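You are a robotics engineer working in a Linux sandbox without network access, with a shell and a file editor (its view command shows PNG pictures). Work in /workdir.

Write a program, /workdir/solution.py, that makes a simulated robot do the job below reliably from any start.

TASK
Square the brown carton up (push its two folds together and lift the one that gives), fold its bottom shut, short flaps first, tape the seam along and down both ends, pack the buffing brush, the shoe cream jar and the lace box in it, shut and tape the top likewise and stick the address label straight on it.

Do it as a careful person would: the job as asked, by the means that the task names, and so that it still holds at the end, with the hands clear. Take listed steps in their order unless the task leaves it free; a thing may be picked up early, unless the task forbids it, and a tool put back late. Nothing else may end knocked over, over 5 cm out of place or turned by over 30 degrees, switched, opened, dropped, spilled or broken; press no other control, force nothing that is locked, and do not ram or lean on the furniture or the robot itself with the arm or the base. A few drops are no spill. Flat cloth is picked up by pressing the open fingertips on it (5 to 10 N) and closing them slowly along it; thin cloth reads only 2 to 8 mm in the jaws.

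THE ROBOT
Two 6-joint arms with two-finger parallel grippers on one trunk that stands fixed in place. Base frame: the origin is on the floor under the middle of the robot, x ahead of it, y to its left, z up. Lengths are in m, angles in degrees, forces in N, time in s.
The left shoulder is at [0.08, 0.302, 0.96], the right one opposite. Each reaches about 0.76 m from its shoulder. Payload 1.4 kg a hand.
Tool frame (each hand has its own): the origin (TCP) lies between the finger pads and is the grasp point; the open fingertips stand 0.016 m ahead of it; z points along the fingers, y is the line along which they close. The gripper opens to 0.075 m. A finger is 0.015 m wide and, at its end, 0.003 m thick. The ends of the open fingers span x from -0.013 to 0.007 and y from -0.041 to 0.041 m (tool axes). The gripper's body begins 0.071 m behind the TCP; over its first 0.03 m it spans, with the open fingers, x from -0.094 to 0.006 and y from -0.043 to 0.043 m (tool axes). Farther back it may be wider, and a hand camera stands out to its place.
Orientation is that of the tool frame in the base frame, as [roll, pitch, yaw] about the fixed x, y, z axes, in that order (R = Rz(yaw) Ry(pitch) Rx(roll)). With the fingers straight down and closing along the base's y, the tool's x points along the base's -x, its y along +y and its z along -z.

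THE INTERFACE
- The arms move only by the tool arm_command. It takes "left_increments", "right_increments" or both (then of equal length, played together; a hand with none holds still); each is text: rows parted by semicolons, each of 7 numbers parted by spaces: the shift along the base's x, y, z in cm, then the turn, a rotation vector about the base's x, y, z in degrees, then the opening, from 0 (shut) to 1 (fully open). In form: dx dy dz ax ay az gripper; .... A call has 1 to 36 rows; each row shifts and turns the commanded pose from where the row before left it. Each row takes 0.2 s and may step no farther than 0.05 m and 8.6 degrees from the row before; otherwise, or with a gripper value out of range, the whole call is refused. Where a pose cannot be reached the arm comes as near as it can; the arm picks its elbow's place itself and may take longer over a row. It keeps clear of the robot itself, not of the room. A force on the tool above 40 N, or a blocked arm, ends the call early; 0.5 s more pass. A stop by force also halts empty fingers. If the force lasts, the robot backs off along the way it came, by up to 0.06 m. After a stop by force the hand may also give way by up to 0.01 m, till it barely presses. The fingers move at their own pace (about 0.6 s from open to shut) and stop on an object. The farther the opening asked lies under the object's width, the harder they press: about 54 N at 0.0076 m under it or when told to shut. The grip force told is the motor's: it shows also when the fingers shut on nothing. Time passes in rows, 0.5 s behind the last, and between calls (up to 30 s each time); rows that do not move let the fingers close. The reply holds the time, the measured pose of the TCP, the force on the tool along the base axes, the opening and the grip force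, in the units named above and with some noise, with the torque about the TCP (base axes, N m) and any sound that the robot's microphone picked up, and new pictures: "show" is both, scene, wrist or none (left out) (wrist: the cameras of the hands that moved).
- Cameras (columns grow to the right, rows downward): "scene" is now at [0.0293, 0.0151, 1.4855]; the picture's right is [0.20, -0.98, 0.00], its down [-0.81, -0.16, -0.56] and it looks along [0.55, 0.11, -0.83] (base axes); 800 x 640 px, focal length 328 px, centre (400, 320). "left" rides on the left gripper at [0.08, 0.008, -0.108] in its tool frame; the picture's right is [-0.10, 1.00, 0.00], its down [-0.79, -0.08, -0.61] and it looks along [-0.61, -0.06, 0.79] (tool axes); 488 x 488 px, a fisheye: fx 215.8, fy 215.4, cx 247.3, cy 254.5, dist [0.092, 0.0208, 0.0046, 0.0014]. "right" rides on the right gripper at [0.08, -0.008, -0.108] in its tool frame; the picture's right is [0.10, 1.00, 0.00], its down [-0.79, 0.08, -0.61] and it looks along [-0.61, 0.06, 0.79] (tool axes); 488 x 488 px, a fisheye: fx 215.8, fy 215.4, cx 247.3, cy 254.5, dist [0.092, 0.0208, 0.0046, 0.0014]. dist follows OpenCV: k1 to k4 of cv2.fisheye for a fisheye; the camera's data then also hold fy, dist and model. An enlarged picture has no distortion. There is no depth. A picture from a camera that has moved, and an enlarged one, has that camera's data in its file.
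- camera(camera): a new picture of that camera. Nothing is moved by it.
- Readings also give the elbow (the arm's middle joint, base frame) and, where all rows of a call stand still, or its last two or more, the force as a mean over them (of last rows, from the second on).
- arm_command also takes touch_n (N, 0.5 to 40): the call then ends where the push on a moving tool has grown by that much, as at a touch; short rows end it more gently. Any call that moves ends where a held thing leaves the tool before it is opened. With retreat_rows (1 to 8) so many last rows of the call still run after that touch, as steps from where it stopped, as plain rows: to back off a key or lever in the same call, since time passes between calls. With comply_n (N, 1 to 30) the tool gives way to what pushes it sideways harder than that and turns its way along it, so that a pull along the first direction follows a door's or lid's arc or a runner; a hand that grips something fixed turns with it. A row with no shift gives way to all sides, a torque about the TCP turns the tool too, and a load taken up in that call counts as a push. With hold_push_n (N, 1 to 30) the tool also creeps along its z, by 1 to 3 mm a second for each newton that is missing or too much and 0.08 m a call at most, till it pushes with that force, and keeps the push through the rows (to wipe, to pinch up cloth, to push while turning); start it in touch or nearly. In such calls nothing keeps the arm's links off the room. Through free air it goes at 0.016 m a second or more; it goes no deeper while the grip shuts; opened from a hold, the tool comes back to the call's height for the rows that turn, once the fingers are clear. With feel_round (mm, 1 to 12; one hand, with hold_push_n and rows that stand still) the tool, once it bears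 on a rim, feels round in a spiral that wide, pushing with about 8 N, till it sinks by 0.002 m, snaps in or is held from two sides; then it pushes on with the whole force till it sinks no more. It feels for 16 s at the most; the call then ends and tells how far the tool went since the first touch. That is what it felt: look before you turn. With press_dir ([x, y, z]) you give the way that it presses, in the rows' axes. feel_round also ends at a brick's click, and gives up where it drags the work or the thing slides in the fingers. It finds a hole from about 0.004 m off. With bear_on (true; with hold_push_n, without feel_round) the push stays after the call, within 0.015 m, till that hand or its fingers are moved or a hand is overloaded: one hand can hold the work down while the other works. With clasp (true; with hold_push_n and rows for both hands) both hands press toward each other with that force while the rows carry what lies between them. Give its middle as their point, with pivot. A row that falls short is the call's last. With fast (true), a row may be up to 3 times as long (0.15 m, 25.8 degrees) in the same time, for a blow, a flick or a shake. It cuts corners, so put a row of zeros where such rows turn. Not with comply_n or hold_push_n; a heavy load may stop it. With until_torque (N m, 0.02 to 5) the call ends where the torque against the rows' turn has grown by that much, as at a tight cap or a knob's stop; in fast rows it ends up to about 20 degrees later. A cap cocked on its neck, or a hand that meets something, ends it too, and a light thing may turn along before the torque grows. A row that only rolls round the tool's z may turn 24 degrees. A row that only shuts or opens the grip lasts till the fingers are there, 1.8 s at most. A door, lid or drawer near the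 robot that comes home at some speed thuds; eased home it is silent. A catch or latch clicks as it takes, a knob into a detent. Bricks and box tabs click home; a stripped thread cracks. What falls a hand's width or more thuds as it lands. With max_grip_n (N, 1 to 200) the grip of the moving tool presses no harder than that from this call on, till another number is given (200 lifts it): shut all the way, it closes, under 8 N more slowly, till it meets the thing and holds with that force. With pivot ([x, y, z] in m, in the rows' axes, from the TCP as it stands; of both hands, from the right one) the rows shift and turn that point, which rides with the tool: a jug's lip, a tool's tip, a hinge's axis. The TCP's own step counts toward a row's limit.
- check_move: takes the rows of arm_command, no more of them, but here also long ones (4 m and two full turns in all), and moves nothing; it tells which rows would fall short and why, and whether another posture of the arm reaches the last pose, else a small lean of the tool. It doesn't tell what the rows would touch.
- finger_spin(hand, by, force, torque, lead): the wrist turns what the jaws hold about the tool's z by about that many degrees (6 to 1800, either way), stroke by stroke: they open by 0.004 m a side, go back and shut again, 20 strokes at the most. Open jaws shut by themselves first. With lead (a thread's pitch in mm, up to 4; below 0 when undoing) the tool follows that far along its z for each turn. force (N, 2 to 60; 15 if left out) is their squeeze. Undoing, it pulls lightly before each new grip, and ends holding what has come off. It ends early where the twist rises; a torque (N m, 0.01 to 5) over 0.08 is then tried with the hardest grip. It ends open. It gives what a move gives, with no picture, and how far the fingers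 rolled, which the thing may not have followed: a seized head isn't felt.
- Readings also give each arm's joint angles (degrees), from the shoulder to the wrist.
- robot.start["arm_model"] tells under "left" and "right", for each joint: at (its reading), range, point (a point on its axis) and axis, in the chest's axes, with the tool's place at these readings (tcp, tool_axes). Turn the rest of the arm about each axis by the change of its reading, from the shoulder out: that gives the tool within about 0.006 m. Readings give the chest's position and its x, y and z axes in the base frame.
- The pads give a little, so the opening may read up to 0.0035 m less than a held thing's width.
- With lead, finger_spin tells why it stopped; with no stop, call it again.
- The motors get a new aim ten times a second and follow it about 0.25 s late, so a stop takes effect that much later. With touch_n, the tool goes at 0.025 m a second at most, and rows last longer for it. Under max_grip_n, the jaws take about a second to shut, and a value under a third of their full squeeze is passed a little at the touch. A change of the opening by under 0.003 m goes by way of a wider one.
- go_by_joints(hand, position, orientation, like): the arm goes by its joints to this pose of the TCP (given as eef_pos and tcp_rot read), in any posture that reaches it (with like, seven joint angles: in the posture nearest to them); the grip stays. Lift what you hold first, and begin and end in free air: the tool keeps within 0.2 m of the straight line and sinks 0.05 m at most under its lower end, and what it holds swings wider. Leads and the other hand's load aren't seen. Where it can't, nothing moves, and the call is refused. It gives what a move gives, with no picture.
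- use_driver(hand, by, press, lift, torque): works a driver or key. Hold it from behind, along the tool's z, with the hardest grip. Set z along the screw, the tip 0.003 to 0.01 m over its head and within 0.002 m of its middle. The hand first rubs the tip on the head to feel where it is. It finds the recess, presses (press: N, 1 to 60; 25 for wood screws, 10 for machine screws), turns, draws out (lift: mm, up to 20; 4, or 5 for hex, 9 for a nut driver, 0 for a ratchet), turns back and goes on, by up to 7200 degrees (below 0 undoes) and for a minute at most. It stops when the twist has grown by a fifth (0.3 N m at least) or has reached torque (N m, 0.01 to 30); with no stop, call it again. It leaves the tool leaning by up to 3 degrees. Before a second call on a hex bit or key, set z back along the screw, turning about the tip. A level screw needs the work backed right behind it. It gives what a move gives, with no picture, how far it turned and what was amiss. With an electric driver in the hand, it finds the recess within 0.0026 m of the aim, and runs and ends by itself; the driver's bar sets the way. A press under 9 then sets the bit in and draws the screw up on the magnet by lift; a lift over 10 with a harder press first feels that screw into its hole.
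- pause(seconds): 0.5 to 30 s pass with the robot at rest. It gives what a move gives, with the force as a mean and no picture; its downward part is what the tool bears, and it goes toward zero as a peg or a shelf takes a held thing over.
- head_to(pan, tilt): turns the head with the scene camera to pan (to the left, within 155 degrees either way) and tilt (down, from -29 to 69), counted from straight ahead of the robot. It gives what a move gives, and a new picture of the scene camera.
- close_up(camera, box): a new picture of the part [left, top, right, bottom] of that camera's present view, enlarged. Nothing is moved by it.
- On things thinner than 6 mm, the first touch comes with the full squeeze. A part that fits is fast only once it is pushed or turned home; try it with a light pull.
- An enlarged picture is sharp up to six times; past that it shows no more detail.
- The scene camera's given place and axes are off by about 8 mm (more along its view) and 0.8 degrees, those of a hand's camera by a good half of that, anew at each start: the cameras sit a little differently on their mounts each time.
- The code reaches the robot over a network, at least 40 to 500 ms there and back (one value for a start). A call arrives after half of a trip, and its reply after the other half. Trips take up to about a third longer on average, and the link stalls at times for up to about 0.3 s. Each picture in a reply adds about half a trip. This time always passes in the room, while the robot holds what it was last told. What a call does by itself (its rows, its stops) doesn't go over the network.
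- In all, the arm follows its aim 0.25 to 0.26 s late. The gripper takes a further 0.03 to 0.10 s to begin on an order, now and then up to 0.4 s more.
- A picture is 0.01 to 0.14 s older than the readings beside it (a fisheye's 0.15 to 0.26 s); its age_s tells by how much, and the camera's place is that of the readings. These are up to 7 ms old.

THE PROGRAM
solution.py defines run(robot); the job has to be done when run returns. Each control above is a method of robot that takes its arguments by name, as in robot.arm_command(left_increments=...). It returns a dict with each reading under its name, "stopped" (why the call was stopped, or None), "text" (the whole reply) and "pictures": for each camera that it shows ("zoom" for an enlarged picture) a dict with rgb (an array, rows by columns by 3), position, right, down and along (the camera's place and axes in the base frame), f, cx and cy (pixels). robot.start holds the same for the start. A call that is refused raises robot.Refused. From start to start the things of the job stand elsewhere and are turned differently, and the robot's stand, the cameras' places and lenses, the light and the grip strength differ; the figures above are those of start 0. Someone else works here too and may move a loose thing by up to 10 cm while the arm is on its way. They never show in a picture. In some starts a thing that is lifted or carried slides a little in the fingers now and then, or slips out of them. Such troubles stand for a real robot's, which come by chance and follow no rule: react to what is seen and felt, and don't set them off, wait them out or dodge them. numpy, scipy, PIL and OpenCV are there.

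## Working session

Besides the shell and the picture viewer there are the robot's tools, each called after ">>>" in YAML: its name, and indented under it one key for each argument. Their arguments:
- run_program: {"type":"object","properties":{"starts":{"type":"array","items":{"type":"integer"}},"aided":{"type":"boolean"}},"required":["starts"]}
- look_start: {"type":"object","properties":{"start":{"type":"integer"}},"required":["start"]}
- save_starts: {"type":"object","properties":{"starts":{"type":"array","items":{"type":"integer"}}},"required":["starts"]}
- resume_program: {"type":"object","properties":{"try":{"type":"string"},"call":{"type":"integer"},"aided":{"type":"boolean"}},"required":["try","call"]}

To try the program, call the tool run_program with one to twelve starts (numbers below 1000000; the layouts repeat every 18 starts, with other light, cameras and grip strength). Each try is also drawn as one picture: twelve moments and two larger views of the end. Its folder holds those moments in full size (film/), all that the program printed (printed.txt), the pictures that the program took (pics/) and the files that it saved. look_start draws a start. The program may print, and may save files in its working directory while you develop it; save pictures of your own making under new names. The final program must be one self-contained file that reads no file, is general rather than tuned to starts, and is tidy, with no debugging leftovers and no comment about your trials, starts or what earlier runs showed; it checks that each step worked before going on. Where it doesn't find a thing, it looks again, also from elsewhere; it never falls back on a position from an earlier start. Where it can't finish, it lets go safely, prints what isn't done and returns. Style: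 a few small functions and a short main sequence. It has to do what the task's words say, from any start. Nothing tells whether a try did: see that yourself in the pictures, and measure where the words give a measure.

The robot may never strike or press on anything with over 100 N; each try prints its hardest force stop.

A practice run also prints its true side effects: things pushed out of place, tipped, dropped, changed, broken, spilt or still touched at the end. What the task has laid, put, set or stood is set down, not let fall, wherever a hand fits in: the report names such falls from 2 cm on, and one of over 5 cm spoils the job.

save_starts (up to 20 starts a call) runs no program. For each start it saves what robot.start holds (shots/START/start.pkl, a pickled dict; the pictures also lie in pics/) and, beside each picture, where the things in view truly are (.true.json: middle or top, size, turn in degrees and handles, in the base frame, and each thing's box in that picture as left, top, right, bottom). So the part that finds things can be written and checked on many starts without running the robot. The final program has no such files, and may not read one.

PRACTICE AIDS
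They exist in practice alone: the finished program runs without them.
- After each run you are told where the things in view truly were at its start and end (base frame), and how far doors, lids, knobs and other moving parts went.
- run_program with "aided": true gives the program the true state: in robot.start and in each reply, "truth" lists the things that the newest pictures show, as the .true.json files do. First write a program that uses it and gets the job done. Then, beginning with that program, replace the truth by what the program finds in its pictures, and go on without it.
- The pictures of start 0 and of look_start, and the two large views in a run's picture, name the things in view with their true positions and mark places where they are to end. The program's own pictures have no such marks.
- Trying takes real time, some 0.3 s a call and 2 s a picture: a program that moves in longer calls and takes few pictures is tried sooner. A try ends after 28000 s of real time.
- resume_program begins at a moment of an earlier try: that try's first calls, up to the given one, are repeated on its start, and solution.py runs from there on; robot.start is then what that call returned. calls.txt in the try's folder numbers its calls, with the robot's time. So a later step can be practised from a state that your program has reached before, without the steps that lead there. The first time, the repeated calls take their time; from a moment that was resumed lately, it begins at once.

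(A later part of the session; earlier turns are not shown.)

```bash
cd /workdir; ls; ls src dev; wc -l src/* dev/*; cat dev/build.sh; cat src/00_geometry.py src/10_arms.py
```

```text
__pycache__
dev
pics
runs
shots
solution.py
src
start0
v
dev:
arms.py
ba0.py
ba1.py
ba2.py
build.sh
cal.py
chk.py
clr.py
fl.py
fp.py
geo.py
gun.py
hand.py
hook.py
kin0.py
lay.py
lay2.py
lay3.py
layouts.pkl
lf.py
lib.py
lib_old.py
mk.sh
mont.py
off.py
pk.py
rect.py
sq.py
st.py
ta.py
tp.py

src:
00_geometry.py
10_arms.py
20_cameras.py
    93 src/00_geometry.py
   286 src/10_arms.py
   164 src/20_cameras.py
    22 dev/arms.py
    38 dev/ba0.py
    23 dev/ba1.py
    44 dev/ba2.py
     3 dev/build.sh
    44 dev/cal.py
    15 dev/chk.py
    21 dev/clr.py
    58 dev/fl.py
    16 dev/fp.py
    18 dev/geo.py
    16 dev/gun.py
    38 dev/hand.py
    22 dev/hook.py
    16 dev/kin0.py
    16 dev/lay.py
    28 dev/lay2.py
    35 dev/lay3.py
    74 dev/layouts.pkl
    50 dev/lf.py
   190 dev/lib.py
   172 dev/lib_old.py
     3 dev/mk.sh
    15 dev/mont.py
    19 dev/off.py
    19 dev/pk.py
    16 dev/rect.py
    31 dev/sq.py
    25 dev/st.py
    55 dev/ta.py
    21 dev/tp.py
  1706 total
#!/bin/bash
# build.sh [extra files]: src/*.py plus extras
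cd /workdir; cat src/*.py "$@" > solution.py; python3 -m py_compile solution.py && python3 -m pyflakes solution.py 2>/dev/null | grep -v redefinition; true
"""Squares up, tapes, packs and labels a shipping carton with two arms.

Lengths are in m, angles in degrees and forces in N, all in the base frame unless said otherwise.
"""
from collections import namedtuple
from itertools import product

import cv2
import numpy as np
from scipy.optimize import least_squares, minimize
from scipy.spatial.transform import Rotation

X, Y, Z = np.eye(3)
TABLE = 0.74
SIDE = {'left': 1, 'right': -1}
OTHER = {'left': 'right', 'right': 'left'}


class Failed(Exception):
    """A step did not have the effect that it should have."""


def require(condition, complaint):
    if not condition:
        raise Failed(complaint)


# ---------------------------------------------------------------- geometry

def vec(*values):
    return np.array(values, float)


def norm(v):
    return np.linalg.norm(v, axis=-1)


def unit(v):
    return v / norm(v)


def sin(degrees):
    return np.sin(np.radians(degrees))


def cos(degrees):
    return np.cos(np.radians(degrees))


def bearing(v):
    return np.degrees(np.arctan2(v[1], v[0]))


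def wrap(degrees, period=360):
    return (degrees + period / 2) % period - period / 2


def mix(a, b, t):
    return a + (b - a) * t


def skew(v):
    return np.array([[0, -v[2], v[1]], [v[2], 0, -v[0]], [-v[1], v[0], 0]])


def rot(axis, degrees):
    """The rotation about a unit axis."""
    K = skew(axis)
    return np.eye(3) + sin(degrees) * K + (1 - cos(degrees)) * K @ K


def from_rotvec(degrees):
    return Rotation.from_rotvec(degrees, degrees=True).as_matrix()


def turn_between(start, end):
    return Rotation.from_matrix(end @ start.T).as_rotvec(degrees=True)


def frame(z, x):
    """The axes with this z and with x as near the given one as can be."""
    z = unit(z)
    x = unit(x - z * (x @ z))
    return np.column_stack([x, skew(z) @ x, z])


def aim(azimuth, dip, roll=0):
    """Tool axes that point to the azimuth and dip below level, the camera underneath at roll 0."""
    return rot(Z, azimuth) @ rot(Y, dip) @ rot(X, roll) @ frame(X, -Z)


DOWN = aim(0, 90)


# ---------------------------------------------------------------- the arms

LIMITS = np.array([[-148, 173], [-88, 118], [2, 175], [-88, 88], [2, 178], [-118, 118]], float)
STIFFNESS = vec(80, 80, 80, 10, 10, 10)             # of the motors, N m / rad
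FLEX = vec(0, 0.05, 0.05, 0.6, 1.3, 1.3)            # give that the motors don't see, degrees / N m
FRICTION = vec(0.25, 0.55, 0.6, 0.45, 0.4, 0.33)    # how far a moving joint trails its aim
TCP, TIP = np.zeros(3), vec(-0.003, 0, 0.016)       # points in the tool frame
OPENING = 0.075
READY = vec(-7, 3, 104, 73, 90, 0)                  # joint angles: over the table's near edge
ASIDE = vec(-78, 10, 96, 74, 90, 0)                 # joint angles: out of the head camera's view


def chain(hand, q):
    """Points on the six joints, their axes, and the tool's place and axes at the angles q."""
    s = SIDE[hand]
    out = vec(cos(q[0]), -s * sin(q[0]), 0)
    side = vec(-out[1], out[0], 0)

    def leaning(degrees):
        return sin(degrees) * out + cos(degrees) * Z

    shoulder = vec(0.06, 0.3 * s, 0.96) + 0.02 * out
    elbow = shoulder + 0.264 * leaning(q[1])
    wrist = elbow + 0.245 * leaning(q[1] + q[2]) + 0.06 * leaning(q[1] + q[2] - 90)
    ahead, under = leaning(sum(q[1:4])), leaning(sum(q[1:4]) + 90)
    knuckle = wrist + 0.074 * ahead
    z = sin(q[4]) * ahead - s * cos(q[4]) * side
    R = frame(z, rot(z, -s * q[5]) @ under)
    points = np.array([shoulder - 0.02 * out, shoulder, elbow, wrist, knuckle, knuckle])
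    axes = np.array([-s * Z, side, side, side, -s * under, -s * z])
    return points, axes, knuckle + R @ vec(0.044, 0, 0.1663), R


def tool_pose(hand, q):
    return chain(hand, q)[2:]


def jacobian(hand, q, at):
    """How far the tool's point `at` moves for each radian of each joint."""
    points, axes, p, R = chain(hand, q)
    return np.cross(axes, p + R @ at - points).T


def joints_for(hand, p, R):
    """The joint angles for a tool pose, or None if it is too far."""
    s = SIDE[hand]
    w = p - R @ vec(0.044, 0, 0.1663) - vec(0.06, 0.3 * s, 0.96)
    out = unit(vec(w[0], w[1], 0))
    z = R[:, 2]
    dip = bearing((z @ out, -z[2]))
    swing = np.degrees(np.arcsin(np.clip(z @ vec(-out[1], out[0], 0), -1, 1)))
    r, h = w @ out - 0.02 - 0.074 * cos(dip), w[2] + 0.074 * sin(dip)
    upper, lower = 0.264, np.hypot(0.245, 0.06)
    c = (r * r + h * h - upper ** 2 - lower ** 2) / (2 * upper * lower)
    if abs(c) > 1:
        return None
    bend = np.degrees(np.arccos(c))
    shoulder = bearing((h, r)) - bearing((upper + lower * c, lower * sin(bend)))
    elbow = bend + bearing((0.245, 0.06))
    under = -sin(dip) * out - cos(dip) * Z
    roll = bearing((under @ R[:, 0], -under @ R[:, 1]))
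    return vec(-s * bearing(w), shoulder, elbow, dip - shoulder - elbow + 90, 90 + s * swing,
               -s * roll)


def margin(hand, p, R):
    """How many degrees the joints keep from their limits at a tool pose."""
    q = joints_for(hand, p, R)
    if q is None:
        return -99
    return min(*(q - LIMITS[:, 0]), *(LIMITS[:, 1] - q), q[2] - 22)


def to(p=None, R=None, grip=None, push=None, at=None, finger=None):
    """A waypoint: the tool's point `at` (on one finger, if named) goes to p and pushes so hard.

    Whatever is left out stays as it was.
    """
    given = dict(p=p, R=R, grip=grip, push=push, at=at, finger=finger)
    return {key: value for key, value in given.items() if value is not None}


class Arm:
    """One soft arm: where it truly is, and what to tell it so that it gets and pushes somewhere."""

    def __init__(self, hand, reply):
        self.hand = hand
        self.error = np.zeros(9)            # of the readings: six joint angles and a shift
        self.bend = np.zeros(6)
        self.at, self.finger, self.load = TCP, 0, None
        self.grip = 0 if reply[hand + '_grip_force'] > 5 else reply[hand + '_finger_gap'] / OPENING
        self.read(reply)
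        self.told = self.reading
        self.rest()

    def read(self, reply):
        turned = Rotation.from_euler('xyz', reply[self.hand + '_tcp_rot'], degrees=True)
        self.reading = np.array(reply[self.hand + '_eef_pos']), turned.as_matrix()
        q = joints_for(self.hand, *self.reading)
        self.read_q = np.delete(reply[self.hand + '_joint angles'], 2) if q is None else q
        self.true_q = self.read_q + self.error[:6] + self.bend
        self.true_p, self.true_R = self.pose(self.true_q)
        self.gap = reply[self.hand + '_finger_gap']

    def pose(self, q):
        p, R = tool_pose(self.hand, q)
        return p + self.error[6:], R

    def rest(self):
        """Takes the place where the arm is as its aim."""
        self.p, self.R, self.q = self.now(), self.true_R, self.true_q
        self.push, self.bias, self.way = np.zeros(3), np.zeros(6), np.zeros(6)

    def point(self):
        return self.at + Y * self.finger * self.grip * OPENING / 2

    def now(self):
        return self.true_p + self.true_R @ self.point()

    def lag(self):
        return self.p - self.now()

    def use(self, at=None, finger=None):
        """Makes another point of the tool the one that is steered."""
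        old = self.point()
        if at is not None:
            self.at, self.finger = at, 0
        if finger is not None:
            self.finger = finger
        self.p = self.p + self.R @ (self.point() - old)

    def solve(self, p, R):
        q = joints_for(self.hand, p - R @ self.point() - self.error[6:], R)
        require(q is not None, f'the {self.hand} arm cannot reach so far')
        return q

    def stiffness(self):
        J = jacobian(self.hand, self.q, self.point())
        return np.linalg.inv(J @ (J / STIFFNESS).T)

    def command(self):
        """The pose and opening to ask for, allowing for friction, load and the push."""
        q = self.solve(self.p, self.R)
        self.way = np.where(abs(q - self.q) > 0.03, np.sign(q - self.q), self.way)
        self.q = q
        torque = jacobian(self.hand, q, self.point()).T @ self.push
        if self.load is not None:
            weight, centre = self.load
            torque += jacobian(self.hand, q, centre)[2] * weight
        self.bend = -FLEX * torque
        asked = (q - self.error[:6] - self.bend + self.bias + self.way * FRICTION
                 + np.degrees(torque / STIFFNESS))
        asked = np.clip(asked, LIMITS[:, 0] + 0.3, LIMITS[:, 1] - 0.3)
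        return (*tool_pose(self.hand, asked), min(self.grip, 1))

    def correct(self):
        """Shifts the command by what the joints have fallen short."""
        short = self.q - self.true_q
        reverses = (abs(short) > 0.12) & (short * self.way < 0)
        self.bias = self.bias + 0.8 * short + 0.6 * reverses * self.way * FRICTION
        self.way = np.where(reverses, -self.way, self.way)
        return self.command()


class Bot:
    """Both arms and the cameras."""

    def __init__(self, robot):
        self.robot = robot
        self.reply = robot.pause(seconds=0.5)
        self.arms = {hand: Arm(hand, self.reply) for hand in SIDE}
        self.left, self.right = self.arms.values()
        self.mounts = {camera: np.zeros(6) for camera in ('scene', *SIDE)}
        self.overview = None

    def go(self, left=None, right=None, speed=0.2, spin=50, **options):
        """Takes one or both hands through a waypoint or a list of them, in step."""
        paths = {hand: [path] if isinstance(path, dict) else path
                 for hand, path in zip(SIDE, (left, right)) if path is not None}
        rows = {hand: [] for hand in paths}
        for i in range(max(map(len, paths.values()))):
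            legs = {hand: self.leg(hand, path[i] if i < len(path) else {})
                    for hand, path in paths.items()}
            count = max(max(norm(new.p - old.p) / (0.2 * speed),
                            norm(turn_between(old.R, new.R)) / (0.2 * spin),
                            norm(new.push - old.push) / 3,
                            6 * abs((new.grip - old.grip) * self.arms[hand].finger))
                        for hand, (old, new) in legs.items())
            for t, hand in product(np.linspace(0, 1, int(count) + 2)[1:], legs):
                arm, (old, new) = self.arms[hand], legs[hand]
                arm.R = from_rotvec(turn_between(old.R, new.R) * t) @ old.R
                arm.p, arm.grip = mix(old.p, new.p, t), mix(old.grip, new.grip, t)
                arm.push = mix(old.push, new.push, t)
                rows[hand].append(arm.command())
        self.send(rows, **options)

    def leg(self, hand, waypoint):
        arm = self.arms[hand]
        arm.use(waypoint.get('at'), waypoint.get('finger'))
        old = Aim(arm.p, arm.R, arm.grip, arm.push)
        return old, old._replace(**{key: waypoint[key] for key in Aim._fields if key in waypoint})

    def move(self, hand, *path, **options):
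        self.go(**{hand: list(path)}, **options)

    def travel(self, left=None, right=None):
        """Takes free hands to a waypoint, or to joint angles, by turning each joint evenly."""
        legs = {}
        for arm, goal in zip(self.arms.values(), (left, right)):
            if isinstance(goal, dict):
                arm.use(goal.get('at'), goal.get('finger'))
                arm.grip = goal.get('grip', arm.grip)
                goal = arm.solve(goal['p'], goal['R'])
            if goal is not None:
                legs[arm] = arm.q, goal
        count = max(abs(end - start).max() for start, end in legs.values()) / 11
        rows = {arm.hand: [] for arm in legs}
        for t, arm in product(np.linspace(0, 1, int(count) + 2)[1:], legs):
            p, arm.R = arm.pose(mix(*legs[arm], t))
            arm.p, arm.push = p + arm.R @ arm.point(), np.zeros(3)
            rows[arm.hand].append(arm.command())
        self.send(rows)

    def settle(self, *hands, tries=1, within=0.0012):
        """Brings free hands nearer to their aims."""
        for _ in range(tries):
            rows = {hand: [self.arms[hand].correct()] for hand in hands or SIDE
                    if norm(self.arms[hand].lag()) > within}
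            if rows:
                self.send(rows)

    def send(self, rows, **options):
        lines = {hand: [] for hand in rows}
        for commands in zip(*rows.values()):
            steps = [np.r_[100 * (p - self.arms[hand].told[0]),
                           turn_between(self.arms[hand].told[1], R)]
                     for hand, (p, R, _) in zip(rows, commands)]
            parts = 1 + int(max(max(norm(step[:3]) / 4.9, norm(step[3:]) / 8.5) for step in steps))
            for hand, step, (p, R, grip) in zip(rows, steps, commands):
                lines[hand] += [' '.join(f'{x:.4f}' for x in (*step / parts, grip))] * parts
                self.arms[hand].told = p, R
        for i in range(0, len(lines[hand]), 36):
            texts = {hand + '_increments': ';'.join(lines[hand][i:i + 36]) for hand in lines}
            self.take(self.robot.arm_command(**texts, **options))

    def take(self, reply):
        self.reply = reply
        for arm in self.arms.values():
            arm.read(reply)
        if reply['stopped'] or 'out of reach' in reply['text']:
            for arm in self.arms.values():
                arm.told = arm.reading
                arm.rest()
            raise Failed(reply['stopped'] or 'a pose was out of reach')

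    def pause(self, seconds):
        self.take(self.robot.pause(seconds=seconds))

    def heard(self, sound):
        lines = self.reply['text'].split('\n')
        return any(line.startswith('heard') and sound in line for line in lines)

    def view(self, picture, camera):
        if camera == 'scene':
            return View(picture).mounted(self.mounts[camera])
        arm = self.arms[camera]
        view = View(picture).carried(arm.reading, (arm.true_p, arm.true_R))
        return view.mounted(self.mounts[camera])

    def look(self, point, radius):
        """An enlarged picture of a place, from the head."""
        width, height = self.overview.size
        half = np.clip(self.overview.f * radius / norm(point - self.overview.position), 54, 300)
        half = vec(half * width / height, half)
        middle = np.clip(self.overview.project(point), half, vec(width, height) - half)
        box = [int(x) for x in (*(middle - half), *(middle + half))]
        return self.view(self.robot.close_up(camera='scene', box=box)['pictures']['zoom'], 'scene')

    def look_from(self, hand):
        return self.view(self.robot.camera(camera=hand)['pictures'][hand], hand)


Aim = namedtuple('Aim', 'p R grip push')
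FREE = np.zeros(3)
```

```bash
cd /workdir; cat src/20_cameras.py dev/hook.py dev/off.py
```

```text
# ---------------------------------------------------------------- the cameras

POSTURES = [(56, 35, 104, -10, 138, -96), (25, 3, 124, 7, 127, -99), (-6, 1, 126, 6, 57, -59),
            (-19, 27, 93, 65, 17, -92), (28, 31, 61, 74, 81, -63), (24, 4, 99, 65, 95, -34),
            (53, 56, 49, 61, 148, 23), (42, 28, 79, 62, 99, 106), (40, 13, 121, 3, 128, 95),
            (14, 22, 142, -57, 72, 62), (22, 29, 108, 2, 54, 102), (13, 0, 118, 40, 46, 98),
            (-30, 14, 136, 28, 19, 77), (21, 45, 76, 46, 30, 31)]
FINGERS_IN_PICTURE = np.array([(170, 205), (200, 205), (205, 345), (300, 345), (300, 205),
                               (340, 205), (430, 300), (430, 488), (70, 488), (70, 300)])


class View:
    """A picture with its camera's place and lens."""

    def __init__(self, picture, position=None, axes=None):
        self.picture, self.rgb, self.f = picture, picture['rgb'], picture['f']
        self.size = self.rgb.shape[1::-1]
        self.position = np.array(picture['position']) if position is None else position
        given = np.column_stack([picture[axis] for axis in ('right', 'down', 'along')])
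        self.axes = given if axes is None else axes
        self.centre = vec(picture['cx'], picture['cy']) - 0.5
        self.scale = vec(self.f, picture.get('fy', self.f))
        self.fisheye = [*picture['dist'][::-1], 1] if 'dist' in picture else None

    def carried(self, old, new):
        """The view with the hand that carries the camera at a new pose in place of the old."""
        turn = new[1] @ old[1].T
        return View(self.picture, new[0] + turn @ (self.position - old[0]), turn @ self.axes)

    def mounted(self, error):
        """The view corrected by a shift and a turn of the camera on its mount."""
        return View(self.picture, self.position + self.axes @ error[:3],
                    self.axes @ from_rotvec(error[3:6]))

    def project(self, points):
        d = (points - self.position) @ self.axes
        if self.fisheye is None:
            return self.centre + self.scale * d[..., :2] / d[..., 2:]
        r = norm(d[..., :2])[..., None] + 1e-12
        angle = np.arctan2(r, d[..., 2:])
        angle = angle * np.polyval(self.fisheye, angle ** 2)
        return self.centre + self.scale * angle * d[..., :2] / r

    def rays(self, pixels):
        """Unit directions of pixels, in the camera's axes."""
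        d = (pixels - self.centre) / self.scale
        r = norm(d)[..., None] + 1e-9
        angle = np.arctan(r)
        if self.fisheye is not None:
            grid = np.linspace(0, 1.4, 400)
            angle = np.interp(r, grid * np.polyval(self.fisheye, grid ** 2), grid)
        return np.concatenate([np.sin(angle) * d / r, np.cos(angle)], -1)


def features(view):
    grey = cv2.cvtColor(view.rgb, cv2.COLOR_RGB2GRAY)
    mask = None
    if view.fisheye is not None:
        mask = cv2.circle(np.zeros_like(grey), tuple(map(int, view.centre)), 262, 255, -1)
        cv2.fillPoly(mask, [FINGERS_IN_PICTURE], 0)
    sift = cv2.SIFT_create(1300, contrastThreshold=0.015, enable_precise_upscale=True)
    points, looks = sift.detectAndCompute(grey, mask)
    return view.rays(np.array([p.pt for p in points])), np.sqrt(looks / looks.sum(1)[:, None])


def ray_miss(baseline, a, b):
    """The angle in radians by which two rays fail to meet."""
    na, nb = np.cross(baseline, a), np.cross(baseline, b)
    return (na * b).sum(-1) / np.sqrt((na ** 2).sum(-1) + (nb ** 2).sum(-1) + 1e-12)


def shared_features(views):
    """Rows of two view numbers and the two rays to a feature that both views show."""
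    found, rows = [features(view) for view in views], []
    for i, j in zip(*np.tril_indices(len(views), -1)):
        baseline = views[j].position - views[i].position
        likeness = found[i][1] @ found[j][1].T
        own, best = np.arange(len(likeness)), likeness.argmax(1)
        first, mutual = likeness[own, best], likeness.argmax(0)[best] == own
        likeness[own, best] = 0
        clear = mutual & (1 - first < 0.64 * (1 - likeness.max(1)))
        a, b = found[i][0][clear], found[j][0][best[clear]]
        near = abs(ray_miss(baseline, a @ views[i].axes.T, b @ views[j].axes.T)) < 0.2
        a, b = a[near], b[near]
        if len(a) < 12 or norm(baseline) < 0.02:
            continue
        _, good = cv2.findEssentialMat(a[:, :2] / a[:, 2:], b[:, :2] / b[:, 2:], np.eye(3),
                                       cv2.RANSAC, 0.999, 0.006)
        if good is not None and good.sum() >= 12:
            kept = np.flatnonzero(good)
            rows += [(i, j, *a[k], *b[k]) for k in kept[::1 + len(kept) // 60]]
    require(len(rows) > 300, 'the cameras see too little in common')
    return np.array(rows)


def camera_errors(shots):
    """The errors of mounts and joint readings that make all pictures agree, and the points seen.

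    A shot is a camera's name, the joint readings of its arm and its view.
    """
    rows = shared_features([view for _, _, view in shots])
    i, j = rows[:, :2].astype(int).T
    of_hand = [0.004] * 3 + [0.4] * 3 + [0.5, 0.5, 0.5, 3, 3, 4, 0.012, 0.012, 0.006]
    spread = np.r_[[0.008] * 3, [0.8] * 3, of_hand, of_hand]
    read = [None if q is None else tool_pose(camera, q) for camera, q, _ in shots]

    def named(x):
        return dict(zip(('scene', *SIDE), np.split(x * spread, [6, 21])))

    def rays(x):
        errors, views = named(x), []
        for (camera, q, view), pose in zip(shots, read):
            if q is not None:
                p, R = tool_pose(camera, q + errors[camera][6:12])
                view = view.carried(pose, (p + errors[camera][12:], R))
            views.append(view.mounted(errors[camera]))
        places, axes = np.array([v.position for v in views]), np.array([v.axes for v in views])
        return (places[j] - places[i], np.einsum('nij,nj->ni', axes[i], rows[:, 2:5]),
                np.einsum('nij,nj->ni', axes[j], rows[:, 5:]), places[i])

    def misfit(x, scale):
        miss = ray_miss(*rays(x)[:3]) / scale
        return np.r_[0.5 * np.sign(miss) * np.sqrt(np.log1p(miss ** 2)), x]

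    x = np.zeros(len(spread))
    for scale in (0.05, 0.015, 0.005, 0.0025):
        x = least_squares(misfit, x, args=(scale,), max_nfev=8, ftol=1e-4).x
    baseline, a, b, origin = rays(x)
    miss, normal = abs(ray_miss(baseline, a, b)), np.cross(a, b)
    require(np.median(miss) < 0.005, 'the pictures do not agree')
    depth = (np.cross(baseline, b) * normal).sum(1) / ((normal ** 2).sum(1) + 1e-12)
    return named(x), (origin + a * depth[:, None])[(miss < 0.004) & (norm(normal) > 0.25)]


def calibrate(bot):
    """Finds the errors of cameras and arms from pictures of the table. Gives the points seen."""
    bot.travel(READY, READY)
    bot.travel(ASIDE, ASIDE)
    bot.overview = View(bot.robot.head_to(pan=0, tilt=57)['pictures']['scene'])
    views = [bot.overview, bot.look(vec(0.75, -0.04, 0.85), 0.22),
             *(bot.look(vec(0.48, y, TABLE), 0.22) for y in (-0.15, 0.2))]
    shots = [('scene', None, View(view.picture)) for view in views]
    for hand, arm in bot.arms.items():
        bot.travel(**{hand: READY})
        for posture in POSTURES:
            bot.travel(**{hand: vec(*posture)})
            shots.append((hand, arm.read_q, View(bot.robot.camera(camera=hand)['pictures'][hand])))
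        bot.travel(**{hand: READY})
        bot.travel(**{hand: ASIDE})
    errors, points = camera_errors(shots)
    correct(bot, errors)
    return points


def correct(bot, errors):
    """Adds errors of the mounts, and for the hands of their arms' readings, to those known."""
    for camera, error in errors.items():
        bot.mounts[camera] = bot.mounts[camera] + error[:6]
    for hand, arm in bot.arms.items():
        arm.error = arm.error + errors[hand][6:]
        arm.read(bot.reply)
        arm.p, arm.R, arm.q = arm.now(), arm.true_R, arm.true_q

# ---- practice only
import pickle,time,traceback
np.set_printoptions(precision=4,suppress=True,linewidth=200)
TRUTH={}; FRESH={}; NOW=dict(t=0,calls=0,pic=None); _log=open('log.txt','w'); T0=time.time()
def log(*a): print('[%d t%.0f]'%(NOW['calls'],NOW['t']),*a,file=_log,flush=True)
class Spy:
    def __init__(s,robot): s._r=robot; s.start=robot.start; s.Refused=robot.Refused; s.note(robot.start)
    def note(s,r):
        if r.get('truth'):
            FRESH.clear()
            for t in r['truth']: FRESH[t['name'].replace('brown carton ','')]=t
            TRUTH.update(FRESH)
    def __getattr__(s,name):
        def call(**kw):
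            r=getattr(s._r,name)(**kw); NOW['calls']+=1; NOW['t']=r.get('t',NOW['t']); s.note(r)
            extra=[l for l in r['text'].split('\n') if not l.startswith(('t:','left_','right_','chest','head pan','left joints','right joints','stops so far'))]
            if extra and name in('arm_command','pause'): log('  >>',str(extra)[:260])
            return r
        return call
def true_flat():
    w=TRUTH['back wall']; a=-vec(*w['axis'][:2],0); l=np.cross(Z,a); return vec(*w['pivot'][:2],TABLE)+l*0.185,bearing(a)
def rep(bot,tag=''): log(tag,' | '.join('%s %s lag %s'%(h[0],a.now().round(3),(a.lag()*1e3).round(1)) for h,a in bot.arms.items()))
import os,glob,pickle,json,sys,time; os.chdir('/workdir')
for f in sorted(glob.glob('src/*.py')): exec(compile(open(f).read(),f,'exec'))
np.set_printoptions(precision=4,suppress=True,linewidth=200)
def save(im,f='v/a.png'): cv2.imwrite(f,np.ascontiguousarray(im[...,::-1]))
def sheet(ims,cols,w=None,f='v/a.png'):
    if w: ims=[cv2.resize(i,(w,int(i.shape[0]*w/i.shape[1])),interpolation=cv2.INTER_AREA) for i in ims]
    h=max(i.shape[0] for i in ims); w=max(i.shape[1] for i in ims); ims=[np.pad(i,((0,h-i.shape[0]),(0,w-i.shape[1]),(0,0))) for i in ims]; ims+=[ims[0]*0]*(-len(ims)%cols)
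    save(np.vstack([np.hstack(ims[i:i+cols]) for i in range(0,len(ims),cols)]),f)
def survey_of(d):
    S=pickle.load(open(d+'/survey.pkl','rb')); return [View(*v) for v in S['views']],S['truth']
def true_flat(T):
    w=T['back wall']; a=-vec(*w['axis'][:2],0); l=np.cross(Z,a); return vec(*w['pivot'][:2],TABLE)+l*0.185,bearing(a)
RUNS=sorted(glob.glob('runs/070_*'),key=lambda s:int(s.split('start')[1]))
LAY=pickle.load(open('dev/layouts.pkl','rb'))
def layout(d): return LAY[int(d.split('start')[1])%18]
def start_truth(d):
    T=dict(survey_of(d)[1]); T.update({k:t for k,t in layout(d).items() if isinstance(t,dict)})
    n=int(d.split('start')[1])%18
    T.setdefault('red tape gun',dict(centre=[0.548,-0.384,0.769],yaw=12) if n==6 else dict(centre=[0.439,-0.327,0.769],yaw=10)); return T
```

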